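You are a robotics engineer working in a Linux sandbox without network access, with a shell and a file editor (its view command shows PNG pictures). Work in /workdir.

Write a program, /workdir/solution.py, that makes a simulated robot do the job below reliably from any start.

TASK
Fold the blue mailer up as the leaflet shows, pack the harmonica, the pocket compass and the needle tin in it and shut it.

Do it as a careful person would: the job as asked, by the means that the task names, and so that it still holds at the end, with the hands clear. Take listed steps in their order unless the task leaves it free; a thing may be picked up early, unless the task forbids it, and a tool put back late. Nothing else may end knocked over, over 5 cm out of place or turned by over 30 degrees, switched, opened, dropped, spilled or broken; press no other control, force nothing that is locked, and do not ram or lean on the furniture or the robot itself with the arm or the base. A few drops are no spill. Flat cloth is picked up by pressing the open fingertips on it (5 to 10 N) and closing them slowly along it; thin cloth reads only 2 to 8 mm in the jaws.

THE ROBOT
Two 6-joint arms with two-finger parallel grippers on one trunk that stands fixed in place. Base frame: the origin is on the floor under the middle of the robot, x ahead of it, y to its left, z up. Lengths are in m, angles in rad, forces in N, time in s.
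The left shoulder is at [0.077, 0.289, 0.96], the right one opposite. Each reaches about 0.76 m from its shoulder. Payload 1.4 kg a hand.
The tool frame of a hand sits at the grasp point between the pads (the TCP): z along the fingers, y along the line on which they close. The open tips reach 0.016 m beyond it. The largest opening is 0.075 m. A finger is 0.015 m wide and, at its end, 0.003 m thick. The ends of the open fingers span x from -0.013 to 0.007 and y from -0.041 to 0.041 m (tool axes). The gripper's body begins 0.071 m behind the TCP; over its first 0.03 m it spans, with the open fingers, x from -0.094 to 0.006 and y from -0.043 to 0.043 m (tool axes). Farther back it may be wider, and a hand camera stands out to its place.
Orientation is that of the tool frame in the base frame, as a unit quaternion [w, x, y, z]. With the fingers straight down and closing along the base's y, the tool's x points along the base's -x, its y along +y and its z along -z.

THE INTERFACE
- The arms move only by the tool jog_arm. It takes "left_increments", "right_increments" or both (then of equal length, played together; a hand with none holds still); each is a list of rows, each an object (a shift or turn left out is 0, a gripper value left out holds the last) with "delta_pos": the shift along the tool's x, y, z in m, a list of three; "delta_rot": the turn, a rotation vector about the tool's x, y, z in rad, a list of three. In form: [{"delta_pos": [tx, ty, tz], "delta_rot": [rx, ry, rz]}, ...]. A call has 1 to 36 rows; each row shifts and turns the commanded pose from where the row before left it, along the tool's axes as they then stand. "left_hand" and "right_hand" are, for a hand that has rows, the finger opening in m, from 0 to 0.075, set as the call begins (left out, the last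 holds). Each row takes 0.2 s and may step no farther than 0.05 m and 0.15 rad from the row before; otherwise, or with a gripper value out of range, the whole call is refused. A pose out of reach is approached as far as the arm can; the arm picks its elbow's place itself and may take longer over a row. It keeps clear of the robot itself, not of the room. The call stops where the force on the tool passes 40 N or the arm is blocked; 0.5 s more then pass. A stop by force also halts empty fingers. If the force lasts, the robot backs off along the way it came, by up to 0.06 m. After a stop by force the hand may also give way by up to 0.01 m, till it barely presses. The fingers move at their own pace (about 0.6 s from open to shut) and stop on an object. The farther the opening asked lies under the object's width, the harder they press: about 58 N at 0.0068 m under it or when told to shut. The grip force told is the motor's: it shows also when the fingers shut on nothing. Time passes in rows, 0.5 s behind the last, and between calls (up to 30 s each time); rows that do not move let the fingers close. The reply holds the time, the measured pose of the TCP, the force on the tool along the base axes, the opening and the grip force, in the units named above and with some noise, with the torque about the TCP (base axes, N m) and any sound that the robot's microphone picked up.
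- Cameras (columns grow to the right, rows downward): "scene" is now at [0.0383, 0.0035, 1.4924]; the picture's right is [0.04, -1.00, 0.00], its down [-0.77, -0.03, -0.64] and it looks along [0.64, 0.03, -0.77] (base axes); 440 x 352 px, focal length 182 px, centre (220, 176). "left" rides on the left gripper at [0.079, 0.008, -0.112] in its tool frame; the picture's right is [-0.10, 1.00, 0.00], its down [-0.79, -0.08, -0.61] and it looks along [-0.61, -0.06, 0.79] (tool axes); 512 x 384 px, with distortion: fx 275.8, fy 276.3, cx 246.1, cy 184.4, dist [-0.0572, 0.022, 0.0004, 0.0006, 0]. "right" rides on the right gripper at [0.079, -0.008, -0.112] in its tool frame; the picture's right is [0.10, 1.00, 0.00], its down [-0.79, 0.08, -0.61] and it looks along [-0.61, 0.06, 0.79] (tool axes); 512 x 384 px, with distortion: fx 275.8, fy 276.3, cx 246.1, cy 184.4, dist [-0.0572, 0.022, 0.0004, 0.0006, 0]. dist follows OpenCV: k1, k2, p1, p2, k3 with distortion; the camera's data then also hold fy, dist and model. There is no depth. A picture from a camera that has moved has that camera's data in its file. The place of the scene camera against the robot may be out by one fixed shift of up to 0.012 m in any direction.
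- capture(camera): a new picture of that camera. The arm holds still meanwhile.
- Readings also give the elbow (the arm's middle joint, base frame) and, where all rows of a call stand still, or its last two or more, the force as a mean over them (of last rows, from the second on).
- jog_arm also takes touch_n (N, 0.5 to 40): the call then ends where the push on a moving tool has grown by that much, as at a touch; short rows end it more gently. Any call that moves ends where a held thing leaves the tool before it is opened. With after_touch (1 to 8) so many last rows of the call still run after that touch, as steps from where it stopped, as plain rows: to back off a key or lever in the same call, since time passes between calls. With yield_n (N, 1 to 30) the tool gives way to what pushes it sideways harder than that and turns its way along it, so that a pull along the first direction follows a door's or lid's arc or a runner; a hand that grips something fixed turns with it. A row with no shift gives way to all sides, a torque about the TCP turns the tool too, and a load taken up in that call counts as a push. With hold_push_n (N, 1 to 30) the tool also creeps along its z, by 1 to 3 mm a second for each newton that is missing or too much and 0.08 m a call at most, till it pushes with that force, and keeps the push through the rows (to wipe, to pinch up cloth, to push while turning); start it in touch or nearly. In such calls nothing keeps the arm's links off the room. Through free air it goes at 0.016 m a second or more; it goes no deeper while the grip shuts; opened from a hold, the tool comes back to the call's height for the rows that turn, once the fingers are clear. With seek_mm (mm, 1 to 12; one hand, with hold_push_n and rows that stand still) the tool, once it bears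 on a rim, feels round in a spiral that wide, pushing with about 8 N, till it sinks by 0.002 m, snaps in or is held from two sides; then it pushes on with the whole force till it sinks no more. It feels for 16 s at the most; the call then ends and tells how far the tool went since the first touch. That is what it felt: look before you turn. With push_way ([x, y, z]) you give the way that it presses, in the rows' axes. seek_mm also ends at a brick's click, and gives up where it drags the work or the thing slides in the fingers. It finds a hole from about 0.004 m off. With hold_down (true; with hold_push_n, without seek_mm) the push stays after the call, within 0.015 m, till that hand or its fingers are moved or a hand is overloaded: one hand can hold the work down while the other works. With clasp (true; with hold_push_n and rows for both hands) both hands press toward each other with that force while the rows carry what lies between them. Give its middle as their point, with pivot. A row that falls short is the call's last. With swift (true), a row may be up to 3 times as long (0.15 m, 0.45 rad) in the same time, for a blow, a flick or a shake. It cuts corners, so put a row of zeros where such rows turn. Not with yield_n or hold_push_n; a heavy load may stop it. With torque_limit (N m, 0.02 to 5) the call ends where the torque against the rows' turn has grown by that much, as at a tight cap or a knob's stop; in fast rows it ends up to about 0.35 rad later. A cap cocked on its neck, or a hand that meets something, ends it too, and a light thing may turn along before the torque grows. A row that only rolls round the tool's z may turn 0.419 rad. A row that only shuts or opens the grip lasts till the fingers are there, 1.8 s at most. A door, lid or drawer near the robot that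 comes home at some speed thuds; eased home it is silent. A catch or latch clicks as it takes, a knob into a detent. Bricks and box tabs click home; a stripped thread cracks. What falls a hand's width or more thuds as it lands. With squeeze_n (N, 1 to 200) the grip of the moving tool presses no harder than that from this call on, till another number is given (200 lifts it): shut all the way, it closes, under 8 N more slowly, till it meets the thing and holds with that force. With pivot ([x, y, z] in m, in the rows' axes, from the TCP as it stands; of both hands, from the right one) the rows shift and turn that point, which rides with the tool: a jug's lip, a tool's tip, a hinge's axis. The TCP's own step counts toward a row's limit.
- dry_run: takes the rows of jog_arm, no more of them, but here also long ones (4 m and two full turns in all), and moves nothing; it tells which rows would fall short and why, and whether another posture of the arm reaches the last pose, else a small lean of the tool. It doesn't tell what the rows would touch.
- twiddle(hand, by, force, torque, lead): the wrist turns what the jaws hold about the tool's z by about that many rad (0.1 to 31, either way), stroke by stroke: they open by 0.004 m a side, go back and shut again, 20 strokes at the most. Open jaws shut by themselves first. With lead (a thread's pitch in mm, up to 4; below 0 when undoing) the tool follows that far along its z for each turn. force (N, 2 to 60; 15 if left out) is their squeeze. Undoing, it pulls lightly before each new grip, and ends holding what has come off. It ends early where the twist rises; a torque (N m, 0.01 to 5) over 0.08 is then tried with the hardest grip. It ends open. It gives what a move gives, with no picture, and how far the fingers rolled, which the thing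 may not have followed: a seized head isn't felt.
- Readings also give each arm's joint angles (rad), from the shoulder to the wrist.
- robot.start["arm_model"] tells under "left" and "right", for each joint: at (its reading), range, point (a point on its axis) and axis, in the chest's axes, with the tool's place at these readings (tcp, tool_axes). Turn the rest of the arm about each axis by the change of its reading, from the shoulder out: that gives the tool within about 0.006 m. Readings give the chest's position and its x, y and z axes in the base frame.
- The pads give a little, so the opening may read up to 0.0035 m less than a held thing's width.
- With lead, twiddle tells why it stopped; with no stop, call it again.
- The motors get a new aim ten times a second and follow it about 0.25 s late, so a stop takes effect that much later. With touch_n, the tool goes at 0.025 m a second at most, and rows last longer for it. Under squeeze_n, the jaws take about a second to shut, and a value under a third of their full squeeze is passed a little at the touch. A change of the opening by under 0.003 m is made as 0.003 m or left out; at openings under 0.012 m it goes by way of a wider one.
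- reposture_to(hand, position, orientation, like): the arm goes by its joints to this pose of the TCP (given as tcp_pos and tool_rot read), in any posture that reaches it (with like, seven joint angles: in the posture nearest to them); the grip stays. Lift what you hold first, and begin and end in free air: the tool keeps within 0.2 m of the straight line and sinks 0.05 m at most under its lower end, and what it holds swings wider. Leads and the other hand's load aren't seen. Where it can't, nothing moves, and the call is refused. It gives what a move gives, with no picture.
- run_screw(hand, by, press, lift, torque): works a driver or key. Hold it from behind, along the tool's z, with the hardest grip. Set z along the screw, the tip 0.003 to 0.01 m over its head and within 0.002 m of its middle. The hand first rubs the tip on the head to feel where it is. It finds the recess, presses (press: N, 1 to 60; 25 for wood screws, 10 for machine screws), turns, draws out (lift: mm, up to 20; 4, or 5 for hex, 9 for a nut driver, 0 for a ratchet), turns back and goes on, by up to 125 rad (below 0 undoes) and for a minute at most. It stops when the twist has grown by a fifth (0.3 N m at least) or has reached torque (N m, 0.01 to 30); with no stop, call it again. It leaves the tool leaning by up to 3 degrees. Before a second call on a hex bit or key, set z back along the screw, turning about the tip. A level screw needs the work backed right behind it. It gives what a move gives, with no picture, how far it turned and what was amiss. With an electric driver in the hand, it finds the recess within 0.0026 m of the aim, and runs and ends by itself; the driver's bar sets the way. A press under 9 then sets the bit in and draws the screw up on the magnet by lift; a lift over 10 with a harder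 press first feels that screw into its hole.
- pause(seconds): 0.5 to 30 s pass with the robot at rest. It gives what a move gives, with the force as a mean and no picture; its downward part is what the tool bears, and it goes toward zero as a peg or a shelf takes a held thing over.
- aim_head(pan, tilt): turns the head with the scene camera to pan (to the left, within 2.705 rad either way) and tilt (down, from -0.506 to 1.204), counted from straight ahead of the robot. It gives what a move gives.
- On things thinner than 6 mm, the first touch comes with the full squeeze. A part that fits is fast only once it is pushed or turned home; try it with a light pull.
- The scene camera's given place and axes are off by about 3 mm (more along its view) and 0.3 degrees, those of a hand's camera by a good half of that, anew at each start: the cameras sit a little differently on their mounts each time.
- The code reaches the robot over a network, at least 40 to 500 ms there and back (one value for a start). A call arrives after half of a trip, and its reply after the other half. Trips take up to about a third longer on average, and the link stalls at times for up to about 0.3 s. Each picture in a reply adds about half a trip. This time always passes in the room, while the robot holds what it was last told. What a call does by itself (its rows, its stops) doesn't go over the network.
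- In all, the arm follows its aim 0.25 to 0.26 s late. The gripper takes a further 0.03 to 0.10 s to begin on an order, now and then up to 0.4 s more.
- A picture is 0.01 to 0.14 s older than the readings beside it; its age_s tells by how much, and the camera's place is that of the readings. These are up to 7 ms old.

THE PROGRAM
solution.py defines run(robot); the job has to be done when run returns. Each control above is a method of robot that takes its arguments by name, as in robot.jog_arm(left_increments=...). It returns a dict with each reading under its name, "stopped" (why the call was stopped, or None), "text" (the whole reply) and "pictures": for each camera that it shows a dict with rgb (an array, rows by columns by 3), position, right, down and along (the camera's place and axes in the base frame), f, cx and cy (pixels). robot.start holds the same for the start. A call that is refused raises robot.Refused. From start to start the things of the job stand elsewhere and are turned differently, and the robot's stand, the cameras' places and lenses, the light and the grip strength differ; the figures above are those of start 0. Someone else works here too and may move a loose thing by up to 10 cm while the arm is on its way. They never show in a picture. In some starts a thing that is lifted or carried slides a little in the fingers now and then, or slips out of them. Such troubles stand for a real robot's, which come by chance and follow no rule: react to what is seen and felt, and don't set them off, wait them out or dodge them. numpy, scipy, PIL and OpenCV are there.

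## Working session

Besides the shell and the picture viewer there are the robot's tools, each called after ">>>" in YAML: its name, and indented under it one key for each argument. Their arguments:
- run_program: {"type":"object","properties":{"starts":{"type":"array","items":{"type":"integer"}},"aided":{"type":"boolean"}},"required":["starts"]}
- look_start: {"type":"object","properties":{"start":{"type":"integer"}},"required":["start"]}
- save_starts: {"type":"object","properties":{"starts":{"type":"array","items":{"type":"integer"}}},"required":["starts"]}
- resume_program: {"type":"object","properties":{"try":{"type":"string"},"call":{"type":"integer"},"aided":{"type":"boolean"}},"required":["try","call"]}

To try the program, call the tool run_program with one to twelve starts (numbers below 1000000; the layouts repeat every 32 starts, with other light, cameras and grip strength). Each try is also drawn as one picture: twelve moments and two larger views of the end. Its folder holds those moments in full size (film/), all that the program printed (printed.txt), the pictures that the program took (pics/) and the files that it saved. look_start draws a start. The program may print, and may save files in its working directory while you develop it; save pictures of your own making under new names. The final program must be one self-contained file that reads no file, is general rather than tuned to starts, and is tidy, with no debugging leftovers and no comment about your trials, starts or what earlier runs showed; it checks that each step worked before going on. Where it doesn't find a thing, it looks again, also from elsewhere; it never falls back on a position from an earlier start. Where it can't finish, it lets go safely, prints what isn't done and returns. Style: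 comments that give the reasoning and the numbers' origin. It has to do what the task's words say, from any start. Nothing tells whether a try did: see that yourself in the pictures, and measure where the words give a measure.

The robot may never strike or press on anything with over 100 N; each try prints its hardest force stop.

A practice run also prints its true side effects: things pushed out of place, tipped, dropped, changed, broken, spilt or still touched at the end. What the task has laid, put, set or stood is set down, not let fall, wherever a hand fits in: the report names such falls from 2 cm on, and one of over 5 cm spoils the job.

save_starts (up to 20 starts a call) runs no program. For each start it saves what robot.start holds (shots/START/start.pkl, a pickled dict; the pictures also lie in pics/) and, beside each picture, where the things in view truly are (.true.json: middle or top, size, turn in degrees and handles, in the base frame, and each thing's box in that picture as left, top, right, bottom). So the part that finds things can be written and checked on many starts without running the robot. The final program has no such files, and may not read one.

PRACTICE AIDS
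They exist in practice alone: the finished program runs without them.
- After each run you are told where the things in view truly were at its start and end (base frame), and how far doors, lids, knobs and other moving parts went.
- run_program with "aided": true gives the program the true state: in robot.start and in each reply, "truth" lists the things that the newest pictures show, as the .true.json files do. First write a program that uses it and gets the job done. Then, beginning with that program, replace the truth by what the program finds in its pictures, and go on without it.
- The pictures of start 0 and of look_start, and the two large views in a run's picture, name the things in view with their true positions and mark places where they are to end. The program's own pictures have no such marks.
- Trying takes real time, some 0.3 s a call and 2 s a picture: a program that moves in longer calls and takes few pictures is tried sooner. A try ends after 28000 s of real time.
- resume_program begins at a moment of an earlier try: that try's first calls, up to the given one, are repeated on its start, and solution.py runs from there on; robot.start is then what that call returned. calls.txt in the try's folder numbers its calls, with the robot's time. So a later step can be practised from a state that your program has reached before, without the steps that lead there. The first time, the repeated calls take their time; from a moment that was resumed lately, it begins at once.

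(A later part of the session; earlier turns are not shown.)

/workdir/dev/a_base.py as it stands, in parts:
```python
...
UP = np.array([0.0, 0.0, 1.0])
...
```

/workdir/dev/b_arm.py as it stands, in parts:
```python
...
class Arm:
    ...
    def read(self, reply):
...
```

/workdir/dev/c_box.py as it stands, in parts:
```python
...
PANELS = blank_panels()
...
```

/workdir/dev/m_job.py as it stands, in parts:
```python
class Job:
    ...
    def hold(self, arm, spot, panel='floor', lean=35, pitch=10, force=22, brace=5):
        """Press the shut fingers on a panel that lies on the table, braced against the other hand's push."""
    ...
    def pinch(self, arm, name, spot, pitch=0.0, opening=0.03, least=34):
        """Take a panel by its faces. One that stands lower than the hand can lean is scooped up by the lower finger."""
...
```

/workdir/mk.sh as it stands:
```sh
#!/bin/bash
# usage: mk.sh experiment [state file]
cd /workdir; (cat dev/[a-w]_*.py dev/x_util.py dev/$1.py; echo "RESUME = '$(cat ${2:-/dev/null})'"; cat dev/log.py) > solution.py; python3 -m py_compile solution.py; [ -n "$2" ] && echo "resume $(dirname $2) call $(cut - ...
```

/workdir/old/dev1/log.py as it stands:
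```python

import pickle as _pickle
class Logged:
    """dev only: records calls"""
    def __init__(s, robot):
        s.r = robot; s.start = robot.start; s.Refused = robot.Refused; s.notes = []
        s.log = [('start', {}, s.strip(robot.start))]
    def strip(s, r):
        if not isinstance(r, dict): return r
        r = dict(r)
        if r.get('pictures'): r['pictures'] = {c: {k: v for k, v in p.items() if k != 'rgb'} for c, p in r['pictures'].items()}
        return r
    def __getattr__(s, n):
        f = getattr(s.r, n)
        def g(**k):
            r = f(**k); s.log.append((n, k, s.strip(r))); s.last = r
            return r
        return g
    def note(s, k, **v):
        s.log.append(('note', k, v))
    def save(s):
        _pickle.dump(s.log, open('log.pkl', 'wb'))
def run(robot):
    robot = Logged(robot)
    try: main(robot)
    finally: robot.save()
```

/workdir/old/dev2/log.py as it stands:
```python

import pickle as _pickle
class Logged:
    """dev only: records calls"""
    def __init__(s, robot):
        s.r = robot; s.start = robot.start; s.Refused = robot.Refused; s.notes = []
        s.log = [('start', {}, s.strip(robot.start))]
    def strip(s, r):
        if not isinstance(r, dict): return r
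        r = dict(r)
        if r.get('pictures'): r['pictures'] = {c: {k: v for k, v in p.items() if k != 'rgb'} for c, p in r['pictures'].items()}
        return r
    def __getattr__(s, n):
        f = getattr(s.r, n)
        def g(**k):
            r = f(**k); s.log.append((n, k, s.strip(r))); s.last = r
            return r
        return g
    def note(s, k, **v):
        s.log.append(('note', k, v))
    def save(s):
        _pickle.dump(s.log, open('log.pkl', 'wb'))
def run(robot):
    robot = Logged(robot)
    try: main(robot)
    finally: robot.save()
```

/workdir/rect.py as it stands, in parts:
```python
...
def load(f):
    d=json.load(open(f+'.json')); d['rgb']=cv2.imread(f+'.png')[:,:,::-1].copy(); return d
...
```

```bash
cd /workdir && cat dev/d_see.py dev/x_util.py dev/log.py dev/e3.py dev/e4.py; cat last.sh lib.py
```

```text
class Camera:
    """A camera, and by what shift and turn (its own axes) it sits otherwise than it is told to."""

    def __init__(self, start, name, arm=None):
        self.name, self.arm = name, arm
        self.error = np.zeros(6)
        self.doubt = np.array([1.5 * MM] * 3 + [0.2 * DEG] * 3 if arm else [8 * MM] * 3 + [0.4 * DEG] * 3)
        if arm:
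            pos, rot = View.told_pose(start['pictures'][name])
            self.mount = arm.read_rot.T @ (pos - arm.read_pos), arm.read_rot.T @ rot


class View:
    """A picture with its camera's pose."""

    def __init__(self, camera, picture):
        self.camera = camera
        self.rgb = np.asarray(picture['rgb'])
        self.size = np.array(self.rgb.shape[1::-1])
        self.focal = np.array([picture['f'], picture.get('fy', picture['f'])])
        self.centre = np.array([picture['cx'], picture['cy']])
        self.dist = picture.get('dist', np.zeros(5))
        red, _, blue = np.moveaxis(self.rgb.astype(np.float32), 2, 0)
        self.blueness = (blue - red) / (blue + red + 20)   # card about +0.3, wood -0.3, the hands 0, in light or shade
        self.told = self.told_pose(picture)
        if camera.arm:
            rot = self.told[1] @ camera.mount[1].T
            self.q = camera.arm.angles(self.told[0] - rot @ camera.mount[0], rot, camera.arm.q)
        self.slack = np.zeros(6)   # play in the joints, different in each picture
        self.marks = None
        self.place()

    @staticmethod
    def told_pose(picture):
        axes = np.array([picture['right'], picture['down'], picture['along']]).T
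        return np.array(picture['position']), Rotation.from_matrix(axes).as_matrix()

    def place(self):
        pos, rot = self.told
        if self.camera.arm:
            pos, rot = self.camera.arm.pose(self.q, self.camera.mount[0])
            rot = rot @ self.camera.mount[1]
        error = self.camera.error + self.slack
        self.pos, self.rot = pos + rot @ error[:3], rot @ rot_of(error[3:])

    def project(self, points):
        """Pixels of points in the base frame; those behind the lens or far outside land far outside."""
        local = (points - self.pos) @ self.rot
        depth = np.maximum(local[..., 2], 0.005)
        x, y = local[..., 0] / depth, local[..., 1] / depth
        k1, k2, p1, p2, _ = self.dist
        r2 = np.minimum(x * x + y * y, 2.0)
        gain = 1 + k1 * r2 + k2 * r2 * r2
        xy = np.clip(x * y, -1, 1)
        bent = np.stack([x * gain + 2 * p1 * xy + p2 * (r2 + 2 * np.minimum(x * x, 2)),
                         y * gain + 2 * p2 * xy + p1 * (r2 + 2 * np.minimum(y * y, 2))], -1)
        return bent * self.focal + self.centre

    def from_above(self, image, middle, half, step, height, outside=0):
        """The image laid onto a level plane: rows run along x and columns along y, around a middle."""
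        span = np.arange(-round(half / step), round(half / step) + 1) * step
        x, y = np.meshgrid(middle[0] + span, middle[1] + span, indexing='ij')
        pixels = self.project(np.stack([x, y, np.full_like(x, height)], -1)).astype(np.float32)
        return cv2.remap(image, pixels[..., 0], pixels[..., 1], cv2.INTER_LINEAR, borderValue=outside)

    def shadow(self, mailer):
        """The pixels that the mailer would cover."""
        mask = np.zeros(self.size[::-1], np.uint8)
        for name, panel in PANELS.items():
            ends = np.roll(panel.outline, -1, axis=0)
            rim = np.concatenate([np.linspace(a, b, 4, endpoint=False) for a, b in zip(panel.outline, ends)])
            pixels = self.project(mailer.point(np.vstack([rim, rim + UP * CARD]), name))
            cv2.fillConvexPoly(mask, cv2.convexHull(np.round(np.clip(pixels, -3e3, 3e3) * 8).astype(np.int32)), 1, shift=3)
        return mask


def rim_points():
    """Points every 4 mm along the cut edges of the blank: panel, place, way along the edge, way outward."""
    rows = []
    for index, panel in enumerate(PANELS.values()):
        for a, b in zip(panel.outline, panel.outline[1:]):
            length, along = np.linalg.norm(b - a), unit(b - a)
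            outward = cross(along, UP)
            outward *= np.sign(outward @ (a - panel.outline.mean(0)))
            if panel.parent and length > 9:
                rows += [np.r_[index, a + s * along, along, outward] for s in np.linspace(3, length - 3, int(length / 4))]
    rows = np.array(rows)
    return rows[:, 0].astype(int), rows[:, 1:4], rows[:, 4:7], rows[:, 7:]


RIM_PANEL, RIM_PLACE, RIM_ALONG, RIM_OUTWARD = rim_points()
RIM_MOVED = np.array([[carries(crease, name) for crease in CREASES] for name in PANELS])[RIM_PANEL]


def rim_frames(mailer):
    rots, shifts = (np.array(part)[RIM_PANEL] for part in zip(*(mailer.frame(name) for name in PANELS)))
    return rots, shifts


def mark_edges(view, mailer, reach):
    """Find, within reach (px) of where the model puts it, each bit of the outline that stands out against wood."""
    rots, shifts = rim_frames(mailer)
    place, along, outward = (np.einsum('nij,nj->ni', rots, part) for part in (RIM_PLACE * MM, RIM_ALONG, RIM_OUTWARD))
    sight, face = view.pos - place - shifts, rots[:, :, 2]
    # Of the card's two faces, the outline belongs to the far one where the cut edge is seen, else to the near one.
    upper = ((sight * face).sum(1) > 0) != ((sight * outward).sum(1) > 0)
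    flat = RIM_PLACE + UP * np.where(upper, CARD - 0.2, 0.2)[:, None]
    points = np.einsum('nij,nj->ni', rots, flat * MM) + shifts
    pixels = view.project(points)
    normals = unit(view.project(points + along * MM) - pixels + 1e-9)[:, ::-1] * [1, -1]
    beyond = view.project(points + (outward + face * np.where(upper, 1, -1)[:, None]) * MM) - pixels
    normals *= np.sign((normals * beyond).sum(1))[:, None]

    def sample(image, offsets, order):
        at = pixels[:, None] + offsets[None, :, None] * normals[:, None]
        return map_coordinates(image, [at[..., 1], at[..., 0]], order=order, cval=0)

    free = (sample(view.shadow(mailer), np.array([2.5, 4.5]), 0) == 0).all(1) & ((points - view.pos) @ view.rot[:, 2] > 0.03)
    free &= (np.abs(pixels - view.size / 2) < view.size / 2 - 4).all(1)
    offsets = np.arange(-reach - 3, reach + 3.1, 0.5)
    blue = sample(view.blueness, offsets, 1)
    drop = np.where((blue[:, :-12] > 0.1) & (blue[:, 12:] < -0.08), blue[:, 4:-8] - blue[:, 8:-4], 0)
    best = (drop * np.exp(-0.5 * (offsets[6:-6] / reach) ** 2)).argmax(1)
    weight = np.where(np.abs(np.arange(drop.shape[1]) - best[:, None]) <= 3, np.maximum(drop, 0), 0)
    found = pixels + normals * ((weight @ offsets[6:-6]) / (weight.sum(1) + 1e-9))[:, None]
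    seen = np.nonzero(free & (drop.max(1) > 0.12))[0]
    view.marks = seen, flat[seen], found[seen], normals[seen]


def fit(mailer, views, doubts, prior, spread, slack=1.0, calibrate=False, rounds=3):
    """Move and fold the mailer until its outline lies on the views' marks (robust Gauss-Newton).

    doubts: how far x, y, yaw and each crease may be from the prior. spread: the miss (px) at which a mark counts half.
    slack: a factor on the play allowed to each picture's pose. With calibrate, the joints' zeros and the cameras'
    mounts are fitted too. Returns the doubts that remain."""
    def state(m):
        return np.array([m.x, m.y, m.yaw, *m.folds.values()])

    cameras = list(dict.fromkeys(view.camera for view in views)) if calibrate else []
    for _ in range(rounds):
        away, sigma = [state(mailer) - state(prior)], [doubts]
        for camera in cameras:
            away += [camera.error, camera.arm.error if camera.arm else np.zeros(12)]
            sigma += [camera.doubt, np.r_[[2 * DEG] * 6, 8 * MM, 8 * MM, 4 * MM, [0.6 * DEG] * 3]]
        away += [view.slack for view in views]
        sigma += [np.array([0.6 * MM] * 3 + [0.15 * DEG] * 3) * slack] * len(views)
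        away, sigma = np.concatenate(away), np.concatenate(sigma) + 1e-9
        normal, pull = np.eye(len(away)), -away / sigma
        rots, shifts = rim_frames(mailer)
        axes = np.array([UP] + [mailer.way(PANELS[name].axis, name) for name in CREASES])
        pivots = np.array([mailer.point((0, 0, 0))] + [mailer.point(PANELS[name].hinge, name) for name in CREASES])
        for index, view in enumerate(views):
            seen, flat, found, normals = view.marks
            points = np.einsum('nij,nj->ni', rots[seen], flat * MM) + shifts[seen]
            pixels = view.project(points)
            miss = ((found - pixels) * normals).sum(1)
            slope = np.stack([((view.project(points + 1e-5 * e) - pixels) * normals).sum(1) / 1e-5 for e in np.eye(3)], 1)

            def turning(axes, pivots):
                return cross(points, slope) @ axes.T - slope @ cross(axes, pivots).T

            jac = np.zeros((len(seen), len(away)))
            jac[:, :2] = slope[:, :2]
            jac[:, 2:len(doubts)] = turning(axes, pivots) * DEG
            jac[:, 3:len(doubts)] *= RIM_MOVED[seen]
            by_camera = -np.c_[slope @ view.rot, turning(view.rot.T, np.tile(view.pos, (3, 1)))]
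            first = len(doubts) + 18 * len(cameras) + 6 * index
            jac[:, first:first + 6] = by_camera
            if calibrate:
                first, arm = len(doubts) + 18 * cameras.index(view.camera), view.camera.arm
                jac[:, first:first + 6] = by_camera
                if arm:
                    _, _, joints, joint_axes = arm.chain.links(view.q)
                    jac[:, first + 6:first + 18] = -np.c_[turning(joint_axes, joints), slope, turning(np.eye(3), joints[[0] * 3])]
            # Neighbouring marks share their errors, so each counts as if it were good to 1 px only.
            weight = 1 / (1 + (miss / spread) ** 2)
            jac *= sigma
            normal += jac.T @ (jac * weight[:, None])
            pull += jac.T @ (weight * miss)
            view.miss = miss
        step = np.linalg.solve(normal, pull) * sigma
        mailer.x, mailer.y, mailer.yaw, *folds = state(mailer) + step[:len(doubts)]
        mailer.folds = dict(zip(CREASES, folds))
        rest = iter(step[len(doubts):].reshape(-1, 6))
        for camera in cameras:
            camera.error, error = camera.error + next(rest), np.r_[next(rest), next(rest)]
            if camera.arm:
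                camera.arm.correct(camera.arm.error + error)
        for view in views:
            view.slack = view.slack + next(rest)
            view.place()
    return (np.sqrt(np.diag(np.linalg.inv(normal))) * sigma)[:len(doubts)]


def doubts_of(shift=0.0, yaw=0.0, fold=0.0, creases=None):
    return np.array([shift, shift, yaw] + [(creases or {}).get(name, fold) for name in CREASES])


def search_flat(view, middle, half, yaws):
    """The flat blank's best match in a view laid onto the table, and the share of it that is seen blue there."""
    step, size = 5 * MM, 56
    blue = view.from_above(np.clip(view.blueness / 0.2, -1, 1), middle, half + size * step, step, TABLE + 2 * MM)
    best = None
    for yaw in yaws:
        shape = np.zeros((2 * size + 1,) * 2, np.uint8)
        for panel in PANELS.values():
            corners = (panel.outline * MM @ rot_z(yaw).T)[:, 1::-1] / step + size
            cv2.fillPoly(shape, [np.round(corners * 8).astype(np.int32)], 1, shift=3)
        pattern = 2 * shape.astype(np.float32) - cv2.dilate(shape, np.ones((7, 7), np.uint8))
        _, score, _, (column, row) = cv2.minMaxLoc(cv2.matchTemplate(blue, pattern, cv2.TM_CCORR))
        if best is None or score > best[0]:
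            share = (blue[row:row + len(shape), column:column + len(shape)][shape > 0] > 0.5).mean()
            centre = np.array(middle) + (np.array([row, column]) - (len(blue) - len(shape)) / 2) * step
            best = score, Mailer(*centre, yaw), share
    return best[1:]


def align(view, mailer):
    """Mark the flat blank's outline in a view whose camera may be centimetres and degrees from where it is read."""
    seen, _ = search_flat(view, (mailer.x, mailer.y), 0.08, mailer.yaw + np.arange(-12, 13, 2))
    spin = rot_z(mailer.yaw - seen.yaw)
    pos = mailer.point((0, 0, 0)) + spin @ (view.pos - seen.point((0, 0, 0)))
    view.slack = np.r_[view.rot.T @ (pos - view.pos), vec_of(view.rot.T @ spin @ view.rot)]
    view.place()
    for reach in (14, 9, 5, 3):
        mark_edges(view, mailer, reach)
        fit(mailer, [view], doubts_of(), mailer, reach / 4, slack=30)
    view.slack = np.zeros(6)
    view.place()


def calibrate(mailer, views):
    prior = mailer.folded({})
    for spread in (30, 8, 2):
        fit(mailer, views, doubts_of(0.02, 3), prior, spread, calibrate=True, rounds=2)
    for view in views:
        mark_edges(view, mailer, 3)
    fit(mailer, views, doubts_of(0.02, 3), prior, 0.6, calibrate=True)


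def tie_fingertips(views):
    """Shift the arm's tool to where its own camera sees the two open fingertips.

    The fingers are the only thing that is grey in all the views, so the views' median shows them alone."""
    view, camera, arm = views[0], views[0].camera, views[0].camera.arm
    grey = cv2.resize(np.median([np.abs(v.blueness) for v in views], axis=0), None, fx=4, fy=4, interpolation=cv2.INTER_CUBIC)
    view.slack = np.zeros(6)
    view.place()
    pos, rot = arm.pose(view.q)
    corners = pos + np.array([(6, -39, 14), (6, 39, 14)]) * MM @ rot.T
    found = []
    for column, row in np.round(4 * view.project(corners)).astype(int):
        patch = grey[row - 48:row + 64, column - 48:column + 48]
        _, parts = cv2.connectedComponents((patch < np.percentile(patch, (3, 70)).mean()).astype(np.uint8))
        rows, columns = np.nonzero(parts == np.bincount(parts[-1], parts[-1] > 0).argmax())
        apex = np.array([columns[rows < rows.min() + 8].mean() + column - 48, rows.min() + row - 48])
        found.append((apex - 1.5) / 4)
    slope = np.stack([(view.project(corners + MM * way) - view.project(corners)).ravel() for way in rot.T], 1)
    shift = np.linalg.lstsq(slope, (np.array(found) - view.project(corners)).ravel(), rcond=None)[0]
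    if np.linalg.norm(shift) < 8:
        arm.chain.tcp = arm.chain.tcp + arm.chain.rot @ shift * MM
        camera.error[:3] -= camera.mount[1].T @ shift * MM

np.set_printoptions(precision=1,suppress=True,linewidth=200)
def C(a): return np.cos(a*DEG)
def S(a): return np.sin(a*DEG)
def show(arm,tag='',M=None):
    p,R=arm.pose(tip=arm.tip);Q=M.frame()[0].T if M else np.eye(3);lag=arm.lag()
    print(tag,arm.hand[0],'at',M.local(p) if M else p*1000,'lag',Q@lag[:3]*1000,Q@lag[3:]/DEG,'push',Q@arm.push[:3],'F',Q@arm.force,'gap %.1f'%(arm.gap*1000))
def short(k): return ''.join(w[0] for w in k.split())
def tfolds(): return {t['name'][12:]:t['now'] for t in ROBOT.truth.values() if 'now' in t and t['name'].startswith('blue mailer ')}
def ang(*names):
    T={short(k):v for k,v in tfolds().items()}
    m=ROBOT.truth.get('blue mailer')
    return ' '.join('%s=%s'%(n,T.get(n)) for n in (names or T))+(' | %s %s %s'%(m['centre'],m['yaw'],m['tilt']) if m else '')
def tmailer(M):
    m=ROBOT.truth['blue mailer']
    y=(m['yaw']+90-M.yaw+90)%180-90+M.yaw
    return Mailer(m['centre'][0],m['centre'][1],y,{**M.folds,**tfolds()})
def overlay(view,M,name=None,k=2):
    im=cv2.resize(view.rgb[:,:,::-1].copy(),None,fx=k,fy=k,interpolation=cv2.INTER_CUBIC)
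    for n,p in PANELS.items():
        e=np.roll(p.outline,-1,axis=0)
        rim=np.concatenate([np.linspace(a,b,6,endpoint=False) for a,b in zip(p.outline,e)])
        px=view.project(M.point(rim+UP*CARD/2,n))
        cv2.polylines(im,[np.round((np.clip(px,-3e3,3e3)+.5)*k*8-4).astype(np.int32)],True,(0,255,255),1,cv2.LINE_AA,3)
    if view.marks is not None:
        for p in view.marks[2]: cv2.circle(im,tuple(np.round((p+.5)*k*8-4).astype(int).tolist()),10,(0,0,255),-1,cv2.LINE_AA,3)
    if view.camera.arm: im=im[::-1,::-1].copy()
    if name: cv2.imwrite(name,im)
    return im
def stat(J,*n):
    T=tmailer(J.box);M=J.box
    print('   est %.1f %.1f %.1f'%(M.x*1e3,M.y*1e3,M.yaw),' '.join('%s=%.1f'%(short(k),v) for k,v in M.folds.items() if abs(v)>3),'\n   tru %.0f %.0f %.0f'%(T.x*1e3,T.y*1e3,T.yaw),' '.join('%s=%.1f'%(short(k),v) for k,v in T.folds.items() if abs(v)>1))
def brief(arm,tag,M,*names):
    p,R=arm.pose(tip=arm.tip);Q=M.frame()[0].T
    print(tag,M.local(p),'F',Q@arm.force,' '.join('%s'%tfolds().get(n) for n in CREASES if short(n) in names))
def cheat(J,*arms):
    for a in arms: J.look(a)
    J.box=J.box.folded(tfolds())

import pickle as _pickle, base64 as _b64, zlib as _zlib, traceback as _tb
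class Logged:
    """dev only: counts calls"""
    def __init__(s, robot, n=0):
        s.r = robot; s.start = robot.start; s.Refused = robot.Refused; s.n = n; s.last = robot.start; s.truth = {}
    def __getattr__(s, n):
        if n.startswith('__'): raise AttributeError(n)
        f = getattr(s.r, n)
        def g(**k):
            s.n += 1
            r = f(**k); s.last = r
            for t in r.get('truth', []): s.truth[t['name']] = t
            return r
        return g
def _dump(o):
    if isinstance(o, (Arm, Body, Camera, Mailer, Chain, Job)) or type(o).__name__ in ('Thing',):
        return o
class _P(_pickle.Pickler):
    def persistent_id(s, o):
        if isinstance(o, Logged): return 'robot'
        if isinstance(o, type) and globals().get(o.__name__) is o and o.__module__ == __name__: return 'cls:' + o.__name__
class _U(_pickle.Unpickler):
    def persistent_load(s, k):
        return s.robot if k == 'robot' else globals()[k[4:]]
def checkpoint(job, name):
    import io
    job.body.reply = None
    f = io.BytesIO(); _P(f).dump(job)
    n = job.body.robot.n
    open('state_%s.txt' % name, 'w').write('%d %s' % (n, _b64.b64encode(_zlib.compress(f.getvalue())).decode()))
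    print('== checkpoint', name, 'call', n, 't', job.body.robot.last.get('t'))
def run(robot):
    import io
    if RESUME:
        n, blob = RESUME.split()
        robot = Logged(robot, int(n))
        u = _U(io.BytesIO(_zlib.decompress(_b64.b64decode(blob)))); u.robot = robot
        job = u.load()
    else:
        robot = Logged(robot); job = Job(robot)
    global ROBOT; ROBOT = robot
    try: main(job)
    except Trouble: print(_tb.format_exc()[-900:])
def main(J):
    L,R=J.arms
    J.hold(L,(-5,25))
    J.lift(R,'front wall',(-114.3,25),44,0.24)
    cheat(J,R);stat(J)
    J.unhold(L);J.aside(L,R)
    J.hold(R,(165,0),'lid')
    J.lift(L,'tuck flap',(271.2,0),44,0.2)
    J.unhold(R);J.aside(R);cheat(J,L);stat(J)
    checkpoint(J,'lifted')
    J.pinch(L,'tuck flap',(253,0));show(L,'pinched');J.look(L)
    J.bend(L,120,0.2);J.let_go(L);cheat(J,L);stat(J)
    for k in range(2): J.robot.pause(seconds=15);cheat(J,L);print(ang('tf','fw'))
def guide(J,arm,states,ways,chunk=3,names=('bw','l','tf')):
    name,spot,rot=J.held
    for i in range(0,len(states),chunk):
        way=Way(arm,(0,0,14))
        for b in states[i:i+chunk]: way.to(b.point(spot,name),b.frame(name)[0]@rot)
        J.body.follow(way)
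        for k in range(2):
            W=np.array([np.r_[w,np.zeros(6-len(w))] for w in ways])
            arm.push=arm.push+0.8*arm.lacking(*ways)@W
            if np.linalg.norm(arm.push[:3])>16: print('too hard');return
            J.body.rest(arm,rows=2)
        J.look(arm);Q=b.frame()[0].T
        print([int(b.folds[n]) for n in CREASES if short(n) in names],ang(*names).split('|')[0],'push',Q@arm.push[:3],'%.2f'%(Q@arm.push[3:])[1],'lag',Q@arm.lag()[:3]*1e3)
    J.box=states[-1]
def main(J):
    L,R=J.arms;B=J.body;name='tuck flap';panel=PANELS[name]
    J.hold(R,(-20,0),force=18,brace=0)
    J.pinch(L,name,(253,0),opening=0.024,least=36)
    box=J.box;ways=[box.way((1,0,0)),UP,np.r_[0,0,0,box.way((0,1,0))]]
    def path(*keys,n=6):
        out=[]
        for a,b in zip(keys,keys[1:]):
            for s in np.arange(1,n+1)/n:
                v=np.array(a)*(1-s)+np.array(b)*s;out.append(box.folded({'back wall':v[0],'lid':v[1],name:v[2]}))
        return out
    guide(J,L,path((0,0,36),(30,0,30),(60,-30,30),(100,-70,30),(130,-90,30),(150,-100,30)),ways)
    J.robot.pause(seconds=10);J.look(None)
    guide(J,L,path((150,-100,30),(90,-55,25)),ways)
    J.let_go(L);J.look(None);cheat(J,L);stat(J)
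#!/bin/bash
# usage: last.sh [first] [last] [cols] [scale]
cd /workdir; d=$(ls -d runs/* | sort -V | tail -1); echo $d; python3 mont.py v/a.png ${3:-4} ${4:-0.9} $(ls $d/pics/*png | sed -n ${1:-4},${2:-40}p)
import glob
_src=''.join(open(f).read() for f in sorted(glob.glob('/workdir/dev/[a-w]_*.py')))+open('/workdir/dev/x_util.py').read()
exec(compile(_src,'lib','exec'))
```

View /workdir/start0/pics/000_scene.png

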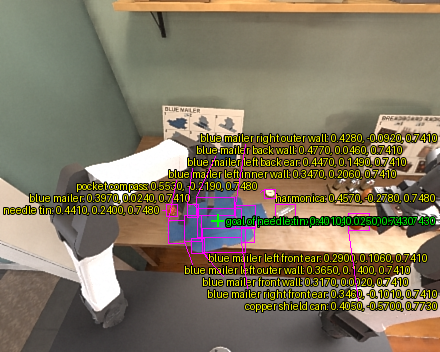

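```bash
cd /workdir && ls; ls runs | tail -5; ls runs/028_start24; python3 -c "
import json,glob
f=sorted(glob.glob('shots/24/pics/*scene*.true.json'))[0]
d=json.load(open(f))
for t in (d if isinstance(d,list) else d['things']):
    if 'mailer' in t['name'] or 'goal' in t['name'] or t['name'] in('harmonica','pocket compass','needle tin'): print(t)
" | cut -c1-420; cat runs/028_start24/printed.txt | head -50
```

```text
__pycache__
cal1.py
cal2.py
cal3.py
cal4.py
dev
flat1.py
flat2.py
geo.py
kin.py
kp.py
last.sh
lib.py
mk.sh
mont.py
old
pics
rect.py
runs
shots
solution.py
start0
t1.py
tab.py
top.py
v
024_start24
025_start24
026_start24
027_start24
028_start24
calls.txt
film
film.png
pics
printed.txt
solution.py
{'name': 'blue mailer', 'centre': [0.516, 0.025, 0.741], 'size': [0.176, 0.103, 0.003], 'yaw': 5.0, 'tilt': 0, 'foot_top_z': [0.74, 0.743], 'box': [209, 160, 232, 191]}
{'name': 'harmonica', 'centre': [0.409, -0.269, 0.748], 'size': [0.1, 0.027, 0.017], 'yaw': -166.0, 'tilt': 0, 'foot_top_z': [0.74, 0.757], 'box': [278, 189, 291, 206]}
{'name': 'blue mailer inside', 'top': [0.515, 0.029, 0.743], 'size': [0.132, 0.076], 'yaw': 5.0}
{'name': 'pocket compass', 'centre': [0.431, -0.373, 0.748], 'size': [0.048, 0.054, 0.016], 'yaw': -74.0, 'tilt': 0, 'foot_top_z': [0.74, 0.756], 'box': [299, 187, 311, 198]}
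{'name': 'needle tin', 'centre': [0.592, 0.411, 0.748], 'size': [0.048, 0.036, 0.016], 'yaw': -175.0, 'tilt': 0, 'foot_top_z': [0.74, 0.756], 'box': [142, 157, 151, 164]}
{'name': 'blue mailer left front ear', 'centre': [0.416, -0.067, 0.741], 'handles': [[0.399, -0.065, 0.741]], 'moves': 'turns', 'axis': [-0.09, 1.0, 0.0], 'pivot': [0.439, -0.067, 0.741], 'now': -0.0, 'shut_open': [90.0, 0.0], 'box': [233, 189, 245, 199]}
{'name': 'blue mailer left inner wall', 'centre': [0.328, 0.007, 0.741], 'handles': [[0.304, 0.005, 0.741]], 'moves': 'turns', 'axis': [-0.09, 1.0, 0.0], 'pivot': [0.358, 0.01, 0.741], 'now': -0.0, 'shut_open': [90.0, 0.0], 'box': [211, 204, 233, 218]}
{'name': 'blue mailer left wall top', 'centre': [0.362, 0.01, 0.741], 'moves': 'turns', 'axis': [-0.09, 1.0, 0.0], 'pivot': [0.365, 0.01, 0.741], 'now': -0.0, 'shut_open': [90.0, 0.0], 'box': [211, 202, 233, 205]}
{'name': 'blue mailer left outer wall', 'centre': [0.396, 0.013, 0.741], 'moves': 'turns', 'axis': [-0.09, 1.0, 0.0], 'pivot': [0.428, 0.016, 0.741], 'now': -0.0, 'shut_open': [90.0, 0.0], 'box': [210, 190, 234, 204]}
{'name': 'blue mailer front wall', 'centre': [0.524, -0.058, 0.741], 'moves': 'turns', 'axis': [-1.0, -0.09, 0.0], 'pivot': [0.521, -0.027, 0.741], 'now': 0.0, 'shut_open': [90.0, 0.0], 'box': [229, 160, 244, 190]}
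{'name': 'blue mailer left back ear', 'centre': [0.401, 0.096, 0.741], 'handles': [[0.385, 0.09, 0.741]], 'moves': 'turns', 'axis': [-0.09, 1.0, 0.0], 'pivot': [0.423, 0.1, 0.741], 'now': 0.0, 'shut_open': [90.0, 0.0], 'box': [197, 190, 210, 200]}
{'name': 'blue mailer left lid wing', 'centre': [0.401, 0.179, 0.741], 'handles': [[0.377, 0.186, 0.741]], 'moves': 'turns', 'axis': [-0.09, 1.0, 0.0], 'pivot': [0.424, 0.179, 0.741], 'now': 0.0, 'shut_open': [90.0, 0.0], 'box': [177, 190, 196, 201]}
{'name': 'blue mailer back wall', 'centre': [0.508, 0.107, 0.741], 'moves': 'turns', 'axis': [1.0, 0.09, 0.0], 'pivot': [0.511, 0.076, 0.741], 'now': -0.0, 'shut_open': [90.0, 0.0], 'box': [196, 176, 210, 191]}
{'name': 'blue mailer lid', 'centre': [0.5, 0.188, 0.741], 'moves': 'turns', 'axis': [1.0, 0.09, 0.0], 'pivot': [0.505, 0.139, 0.741], 'now': -0.0, 'shut_open': [90.0, 0.0]}
{'name': 'blue mailer right front ear', 'centre': [0.63, -0.047, 0.741], 'handles': [[0.647, -0.041, 0.741]], 'moves': 'turns', 'axis': [0.09, -1.0, 0.0], 'pivot': [0.608, -0.051, 0.741], 'now': -0.0, 'shut_open': [90.0, 0.0], 'box': [229, 153, 240, 161]}
{'name': 'blue mailer tuck flap', 'centre': [0.493, 0.266, 0.741], 'handles': [[0.491, 0.286, 0.741]], 'moves': 'turns', 'axis': [1.0, 0.09, 0.0], 'pivot': [0.496, 0.238, 0.741], 'now': -0.0, 'shut_open': [90.0, 0.0]}
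   >> 200.6 stopped in row 1 (right hand): the force on the tool passed its limit at 40 N (the readings are from after the stop); the commanded pose is now the measured one
[15, 0, 33] bw=8.0 l=8.4 tf=28.7  push [ 1.7 -0.   0.3] -0.03 lag [ 1.4  0.3 -0.6]
[30, 0, 30] bw=12.5 l=10.7 tf=30.3  push [0.3 0.  0.2] -0.10 lag [-2.2 -1.6  0.9]
[45, -15, 30] bw=15.0 l=12.0 tf=26.8  push [-1.1  0.   0.7] 0.16 lag [-5.2 -0.8  1.2]
[60, -30, 30] bw=24.3 l=13.3 tf=18.8  push [-3.9  0.  -2. ] 0.43 lag [-3.2 -0.3 -0.9]
[80, -50, 30] bw=34.7 l=10.9 tf=12.4  push [-1.7  0.  -2.6] 0.92 lag [ 2.  -1.5 -1.2]
[100, -70, 30] bw=37.1 l=8.6 tf=12.7  push [-1.4  0.   1.3] 0.29 lag [ 3.2 -2.3  2.2]
[115, -80, 30] bw=41.3 l=8.3 tf=14.9  push [-0.7  0.   0.5] 0.14 lag [ 2.1 -2.8 -0.6]
[130, -90, 30] bw=41.4 l=9.7 tf=19.3  push [-1.6  0.  -0.5] 0.03 lag [-0.5 -3.1 -1.5]
[140, -95, 30] bw=39.4 l=14.2 tf=24.0  push [-4.8  0.  -4.6] 0.15 lag [-7.9 -3.3 -3.1]
[150, -100, 30] bw=17.4 l=58.7 tf=7.0  push [-4.7  0.  -4.2] 0.21 lag [ 0.4 -2.8  1.4]
[120, -77, 27] bw=29.6 l=29.3 tf=7.3  push [1.  0.  2.9] 0.03 lag [ 5.9 -2.4  0.7]
[90, -55, 25] bw=25.9 l=20.1 tf=6.5  push [3.4 0.  3.4] 0.20 lag [ 1.4 -1.8 -1.5]
   est 419.1 -26.2 93.8 fw=8.1 bw=18.3 l=29.7 tf=14.8 
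   tru 413 -59 94 fw=8.1 bw=18.3 l=29.7 tf=14.8
```

```bash
cd /workdir && sed -n 120,140p runs/028_start24/calls.txt | cut -c1-260; grep -n "stopped" runs/027_start24/printed.txt | head; sed -n 122,136p runs/027_start24/calls.txt | cut -c1-260
```

```text
120 173.9 s jog_arm
121 176.3 s jog_arm
122 180.6 s jog_arm
123 180.8 s capture
124 184.9 s jog_arm
125 185.9 s jog_arm
126 187.1 s jog_arm
127 189.2 s jog_arm
128 192.2 s jog_arm
129 193.1 s jog_arm
130 194.3 s jog_arm
131 195.4 s jog_arm
132 197.2 s jog_arm
133 198.1 s jog_arm
134 199.2 s jog_arm
135 199.4 s capture
136 200.6 s jog_arm
137 201.9 s jog_arm
138 203.0 s jog_arm
139 204.2 s jog_arm
140 204.4 s capture
1:   >> 203.0 stopped in row 2 (left hand): the force on the tool passed its limit at 40 N (the readings are from after the stop); the commanded pose is now the measured one
122 180.6 s jog_arm
123 180.8 s capture
124 183.9 s jog_arm
125 184.9 s jog_arm
126 186.0 s jog_arm
127 187.1 s jog_arm
128 188.9 s jog_arm
129 189.8 s jog_arm
130 190.9 s jog_arm
131 192.1 s jog_arm
132 192.3 s capture
133 193.9 s jog_arm
134 197.3 s jog_arm
135 197.5 s capture
136 198.6 s jog_arm
```

View /workdir/runs/028_start24/film.png

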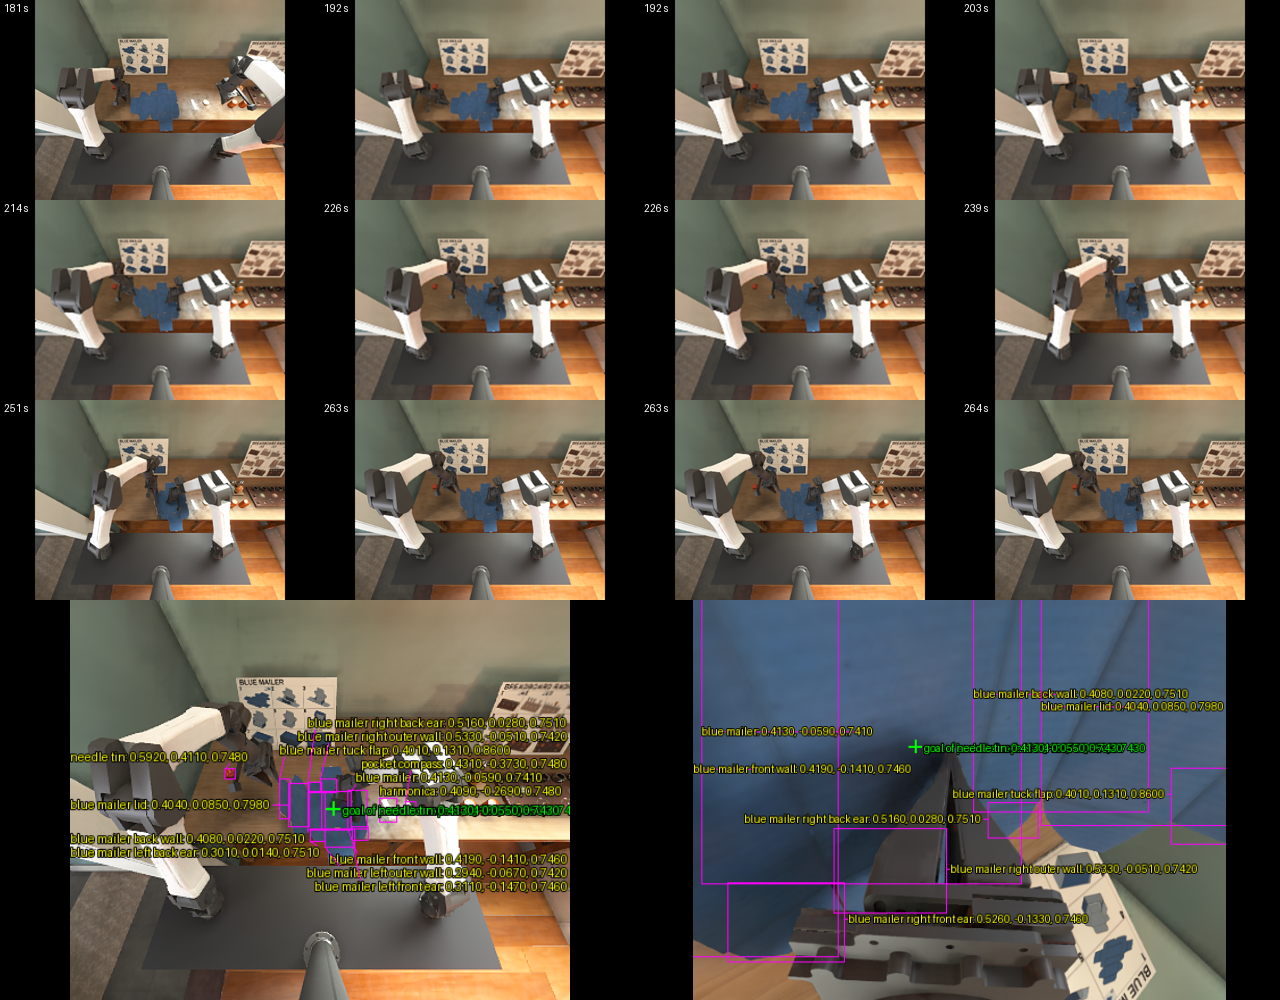

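```bash
cd /workdir && python3 - <<'E'
s=open('dev/log.py').read()
s=s.replace("""            for t in r.get('truth', []): s.truth[t['name']] = t
""","""            for t in r.get('truth', []): s.truth[t['name']] = t
            if 'left_ft_force' in r:
                import sys
                f_ = sys._getframe(1); who = []
                while f_ and len(who) < 12:
                    if f_.f_code.co_name not in ('send', 'follow', 'run', '<genexpr>'): who.append('%s:%d' % (f_.f_code.co_name, f_.f_lineno))
                    if f_.f_code.co_name in ('main', 'work'): break
                    f_ = f_.f_back
                with open('log.txt', 'a') as o:
                    o.write('%d %.1f %s%s L%s %.1f R%s %.1f %s\\n' % (s.n, r['t'], 'l' * ('left_increments' in k), 'r' * ('right_increments' in k), np.round(r['left_ft_force']).astype(int), r['left_finger_gap'] * 1e3,
                            np.round(r['right_ft_force']).astype(int), r['right_finger_gap'] * 1e3, '<'.join(who[:3])))
""")
open('dev/log.py','w').write(s)
E
cat > dev/e5.py <<'E'
def main(J):
    L,R=J.arms;B=J.body;name='tuck flap';panel=PANELS[name]
    J.hold(R,(-20,0),force=18,brace=0)
    J.pinch(L,name,(253,0),opening=0.024,least=36)
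    print(B.reply['text'])
E
./mk.sh e5 runs/025_start24/state_lifted.txt
```

```text
resume runs/025_start24 call 123
```

>>> resume_program:
  try: "runs/025_start24"
  call: 123
  aided: true

```text
start 24: the program ran to its end; ended at 201 s after 13 calls; force stops 0; side effects: order box is still touched; order box flap is still touched; picture: runs/029_start24/film.png
truly, at the start (base frame, m): blue mailer middle [0.516, 0.025, 0.741], turned 5.0 degrees; harmonica middle [0.409, -0.269, 0.748], turned -166.0 degrees; blue mailer inside top [0.515, 0.029, 0.743], turned 5.0 degrees; pocket compass middle [0.431, -0.373, 0.748], turned -74.0 degrees; needle tin middle [0.592, 0.411, 0.748], turned -175.0 degrees; blue mailer left front ear middle [0.416, -0.067, 0.741], turned to -0.0 degrees (shut 90.0, open 0.0); blue mailer left inner wall middle [0.328, 0.007, 0.741], turned to -0.0 degrees (shut 90.0, open 0.0); blue mailer left wall top middle [0.362, 0.01, 0.741], turned to -0.0 degrees (shut 90.0, open 0.0); blue mailer left outer wall middle [0.396, 0.013, 0.741], turned to -0.0 degrees (shut 90.0, open 0.0); blue mailer front wall middle [0.524, -0.058, 0.741], turned to 0.0 degrees (shut 90.0, open 0.0); blue mailer left back ear middle [0.401, 0.096, 0.741], turned to 0.0 degrees (shut 90.0, open 0.0); blue mailer left lid wing middle [0.401, 0.179, 0.741], turned to 0.0 degrees (shut 90.0, open 0.0); blue mailer back wall middle [0.508, 0.107, 0.741], turned to -0.0 degrees (shut 90.0, open 0.0); blue mailer lid middle [0.5, 0.188, 0.741], turned to -0.0 degrees (shut 90.0, open 0.0); blue mailer right front ear middle [0.63, -0.047, 0.741], turned to -0.0 degrees (shut 90.0, open 0.0); blue mailer tuck flap middle [0.493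, 0.266, 0.741], turned to -0.0 degrees (shut 90.0, open 0.0)
truly, at the end (base frame, m): blue mailer middle [0.42, -0.027, 0.741], turned 4.0 degrees; harmonica middle [0.409, -0.269, 0.748], turned -166.0 degrees; blue mailer inside top [0.42, -0.023, 0.743], turned 4.0 degrees; pocket compass middle [0.431, -0.373, 0.748], turned -74.0 degrees; needle tin middle [0.592, 0.411, 0.748], turned -175.0 degrees; blue mailer tuck flap middle [0.403, 0.209, 0.765], turned to 31.0 degrees (shut 90.0, open 0.0); blue mailer front wall middle [0.426, -0.11, 0.745], turned to 7.2 degrees (shut 90.0, open 0.0); blue mailer lid middle [0.409, 0.136, 0.746], turned to 2.7 degrees (shut 90.0, open 0.0); blue mailer back wall middle [0.414, 0.055, 0.742], turned to 1.0 degrees (shut 90.0, open 0.0); blue mailer right outer wall middle [0.54, -0.019, 0.741], turned to 0.0 degrees (shut 90.0, open 0.0); blue mailer right front ear middle [0.533, -0.101, 0.745], turned to 0.0 degrees (shut 90.0, open 0.0); blue mailer left front ear middle [0.318, -0.116, 0.745], turned to 0.0 degrees (shut 90.0, open 0.0); blue mailer left outer wall middle [0.3, -0.036, 0.742], turned to 0.0 degrees (shut 90.0, open 0.0); blue mailer right lid wing middle [0.508, 0.143, 0.746], turned to 0.3 degrees (shut 90.0, open 0.0); blue mailer left lid wing middle [0.309, 0.129, 0.746], turned to 0.2 degrees (shut 90.0, open 0.0); blue mailer right back ear middle [0.522, 0.061, 0.742], turned to 0.2 degrees (shut 90.0, open 0.0)
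truly, parts that move: blue mailer left front ear turns from 90 (shut) to 0 (open) degrees: -0 at the start, -0 to -0 on the way, 0 at the end; blue mailer left inner wall turns from 90 (shut) to 0 (open) degrees: -0 at the start, -0 to -0 on the way, -0 at the end; blue mailer left wall top turns from 90 (shut) to 0 (open) degrees: -0 at the start, -0 to -0 on the way, -0 at the end; blue mailer left outer wall turns from 90 (shut) to 0 (open) degrees: -0 at the start, -0 to -0 on the way, 0 at the end; blue mailer front wall turns from 90 (shut) to 0 (open) degrees: 0 at the start, 0 to 7.2 on the way, 7.2 at the end; blue mailer left back ear turns from 90 (shut) to 0 (open) degrees: 0 at the start, 0 to 0.2 on the way, 0.2 at the end; blue mailer left lid wing turns from 90 (shut) to 0 (open) degrees: 0 at the start, 0 to 0.2 on the way, 0.2 at the end; blue mailer back wall turns from 90 (shut) to 0 (open) degrees: -0 at the start, -0.1 to 1.4 on the way, 1 at the end
t: 201.1
left_tcp_pos: [0.4022, 0.2269, 0.7741]
left_tool_rot: [0.016, -0.046, 0.89, -0.453]
left_ft_force: [-1.3, 0.3, 1.4]
left_mean force: [-1.34, -0.57, 0.79]
left_wrist_torque: [-0.06, -0.04, -0.09]
left_finger_gap: 0.002
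left_gripper_force: 49.2
left_joint angles: [-0.171, 0.859, 0.0, 1.789, 0.611, 0.635, -0.127]
left_elbow: [0.277, 0.3372, 1.132]
right_tcp_pos: [0.4223, -0.0481, 0.7497]
right_tool_rot: [0.069, -0.013, 0.956, 0.285]
right_ft_force: [-1.0, -1.2, 20.7]
right_mean force: [-0.6, -1.55, 21.31]
right_wrist_torque: [0.12, 0.08, 0.04]
right_finger_gap: 0.0
right_gripper_force: 38.4
right_joint angles: [0.394, 0.815, 0.0, 1.784, 0.169, 1.098, 0.459]
right_elbow: [0.2559, -0.2182, 1.141]
left joints allow a turn about the tool's z of: [1.92, -2.269]
chest position: [-0.0003, 0.0, 0.9601]
chest axes: [[1.0, 0.0, 0.0003], [0.0, 1.0, 0.0], [-0.0003, 0.0, 1.0]]
head pan, tilt: [-0.002, 1.049]
```

```bash
cd /workdir && cat $(ls -d runs/* | sort -V | tail -1)/log.txt
```

```text
124 184.9 r L[ 0  1 -1] 30.0 R[1 0 0] 0.0 hold:852<main:1002
125 185.9 r L[ 0 -1 -1] 30.0 R[0 0 1] 0.0 rest:335<settle:351<hold:853
126 187.1 r L[0 0 0] 30.0 R[ 0  0 -1] 0.0 rest:335<settle:368<hold:853
127 188.2 r L[ 0  0 -1] 30.0 R[3 0 0] 0.0 rest:335<settle:368<hold:853
128 190.4 r L[ 0  1 -1] 30.0 R[ 0 -2 22] 0.0 hold:855<main:1002
129 193.3 l L[1 0 1] 24.0 R[-2 -2 22] 0.0 pinch:924<main:1003
130 194.2 l L[-1  0  1] 24.0 R[-1 -2 22] 0.0 rest:335<settle:351<pinch:925
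131 196.0 l L[2 2 0] 24.0 R[-1 -2 22] 0.0 pinch:926<main:1003
132 196.9 l L[0 1 0] 24.0 R[-1 -2 21] 0.0 rest:335<settle:351<pinch:927
133 198.1 l L[1 0 0] 24.0 R[-1 -2 22] 0.0 rest:335<settle:368<pinch:927
134 199.2 l L[-1 -1  0] 24.0 R[-1 -1 21] 0.0 rest:335<settle:368<pinch:927
136 201.1 l L[-1  0  1] 2.0 R[-1 -1 21] 0.0 rest:335<pinch:929<main:1003
```

```bash
cd /workdir && cat > dev/e5.py <<'E'
def main(J):
    L,R=J.arms;B=J.body
    J.hold(R,(-20,0),force=18,brace=0)
    J.hold(L,(150,0),'lid',force=18,brace=0,lean=20)
    def z(k): return [{'delta_pos':[0,0,0]}]*k
    d=(L.told[1].T@(-0.02*UP)).tolist()
    for both in (0,1):
        r=J.robot.jog_arm(left_increments=[{'delta_pos':d}]*12,**({'right_increments':z(12)} if both else {}))
        print(r['stopped'],r['left_ft_force'],r['right_ft_force'],r['left_tcp_pos'],[l for l in r['text'].split('\n') if 'stop' in l])
        r=J.robot.pause(seconds=1);print(r['left_ft_force'],r['right_ft_force'])
    print(J.robot.dry_run(right_increments=z(1))['text'])
E
./mk.sh e5 runs/025_start24/state_lifted.txt
```

```text
resume runs/025_start24 call 123
```

>>> resume_program:
  try: "runs/025_start24"
  call: 123
  aided: true

```text
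start 24: the program ran to its end; ended at 204 s after 14 calls; force stops 2, the hardest at 50 N; side effects: order box is still touched; order box lid is still touched; picture: runs/030_start24/film.png
truly, at the start (base frame, m): blue mailer middle [0.516, 0.025, 0.741], turned 5.0 degrees; harmonica middle [0.409, -0.269, 0.748], turned -166.0 degrees; blue mailer inside top [0.515, 0.029, 0.743], turned 5.0 degrees; pocket compass middle [0.431, -0.373, 0.748], turned -74.0 degrees; needle tin middle [0.592, 0.411, 0.748], turned -175.0 degrees; blue mailer left front ear middle [0.416, -0.067, 0.741], turned to -0.0 degrees (shut 90.0, open 0.0); blue mailer left inner wall middle [0.328, 0.007, 0.741], turned to -0.0 degrees (shut 90.0, open 0.0); blue mailer left wall top middle [0.362, 0.01, 0.741], turned to -0.0 degrees (shut 90.0, open 0.0); blue mailer left outer wall middle [0.396, 0.013, 0.741], turned to -0.0 degrees (shut 90.0, open 0.0); blue mailer front wall middle [0.524, -0.058, 0.741], turned to 0.0 degrees (shut 90.0, open 0.0); blue mailer left back ear middle [0.401, 0.096, 0.741], turned to 0.0 degrees (shut 90.0, open 0.0); blue mailer left lid wing middle [0.401, 0.179, 0.741], turned to 0.0 degrees (shut 90.0, open 0.0); blue mailer back wall middle [0.508, 0.107, 0.741], turned to -0.0 degrees (shut 90.0, open 0.0); blue mailer lid middle [0.5, 0.188, 0.741], turned to -0.0 degrees (shut 90.0, open 0.0); blue mailer right front ear middle [0.63, -0.047, 0.741], turned to -0.0 degrees (shut 90.0, open 0.0); blue mailer tuck flap middle [0.493, 0.266, 0.741], turned to -0.0 degrees (shut 90.0, open 0.0)
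truly, at the end (base frame, m): blue mailer middle [0.42, -0.028, 0.741], turned 4.0 degrees; harmonica middle [0.409, -0.269, 0.748], turned -166.0 degrees; blue mailer inside top [0.42, -0.024, 0.743], turned 4.0 degrees; pocket compass middle [0.431, -0.373, 0.748], turned -74.0 degrees; needle tin middle [0.592, 0.411, 0.748], turned -175.0 degrees; blue mailer lid middle [0.409, 0.136, 0.741], turned to 0.0 degrees (shut 90.0, open 0.0); blue mailer front wall middle [0.426, -0.111, 0.745], turned to 7.2 degrees (shut 90.0, open 0.0); blue mailer back wall middle [0.414, 0.055, 0.741], turned to -0.0 degrees (shut 90.0, open 0.0); blue mailer tuck flap middle [0.404, 0.212, 0.751], turned to 18.9 degrees (shut 90.0, open 0.0); blue mailer right lid wing middle [0.509, 0.143, 0.742], turned to 0.3 degrees (shut 90.0, open 0.0); blue mailer left lid wing middle [0.309, 0.129, 0.742], turned to 0.5 degrees (shut 90.0, open 0.0); blue mailer right front ear middle [0.533, -0.102, 0.745], turned to 0.0 degrees (shut 90.0, open 0.0); blue mailer right outer wall middle [0.54, -0.02, 0.742], turned to 0.0 degrees (shut 90.0, open 0.0); blue mailer left front ear middle [0.319, -0.117, 0.745], turned to 0.0 degrees (shut 90.0, open 0.0); blue mailer right back ear middle [0.522, 0.061, 0.742], turned to 0.2 degrees (shut 90.0, open 0.0); blue mailer left outer wall middle [0.301, -0.037, 0.742], turned to 0.0 degrees (shut 90.0, open 0.0)
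truly, parts that move: blue mailer left front ear turns from 90 (shut) to 0 (open) degrees: -0 at the start, -0 to -0 on the way, 0 at the end; blue mailer left inner wall turns from 90 (shut) to 0 (open) degrees: -0 at the start, -0 to -0 on the way, -0 at the end; blue mailer left wall top turns from 90 (shut) to 0 (open) degrees: -0 at the start, -0 to -0 on the way, -0 at the end; blue mailer left outer wall turns from 90 (shut) to 0 (open) degrees: -0 at the start, -0 to -0 on the way, 0 at the end; blue mailer front wall turns from 90 (shut) to 0 (open) degrees: 0 at the start, 0 to 7.2 on the way, 7.2 at the end; blue mailer left back ear turns from 90 (shut) to 0 (open) degrees: 0 at the start, 0 to 0.2 on the way, 0.2 at the end; blue mailer left lid wing turns from 90 (shut) to 0 (open) degrees: 0 at the start, 0 to 0.5 on the way, 0.5 at the end; blue mailer back wall turns from 90 (shut) to 0 (open) degrees: -0 at the start, -0.1 to -0 on the way, -0 at the end
stopped in row 4 (left hand): the force on the tool passed its limit at 50 N (the readings are from after the stop); the commanded pose is now the measured one [1.3, 0.8, 5.8] [-0.6, -1.2, 5.3] [0.4152, 0.1195, 0.76] ['stops so far: 1, the hardest at 50 N', 'stopped in row 4 (left hand): the force on the tool passed its limit at 50 N (the readings are from after the stop); the commanded pose is now the measured one']
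[0.9, 1.3, 5.8] [-0.1, -0.7, 3.4]
stopped in row 5 (left hand): the force on the tool passed its limit at 47 N (the readings are from after the stop); the commanded pose is now the measured one [0.6, 1.0, 5.7] [0.0, -0.6, 2.1] [0.4165, 0.119, 0.7595] ['stops so far: 2, the hardest at 50 N', 'stopped in row 5 (left hand): the force on the tool passed its limit at 47 N (the readings are from after the stop); the commanded pose is now the measured one']
[1.0, 2.3, 5.0] [-0.4, -0.3, 1.3]
every row is in reach
```

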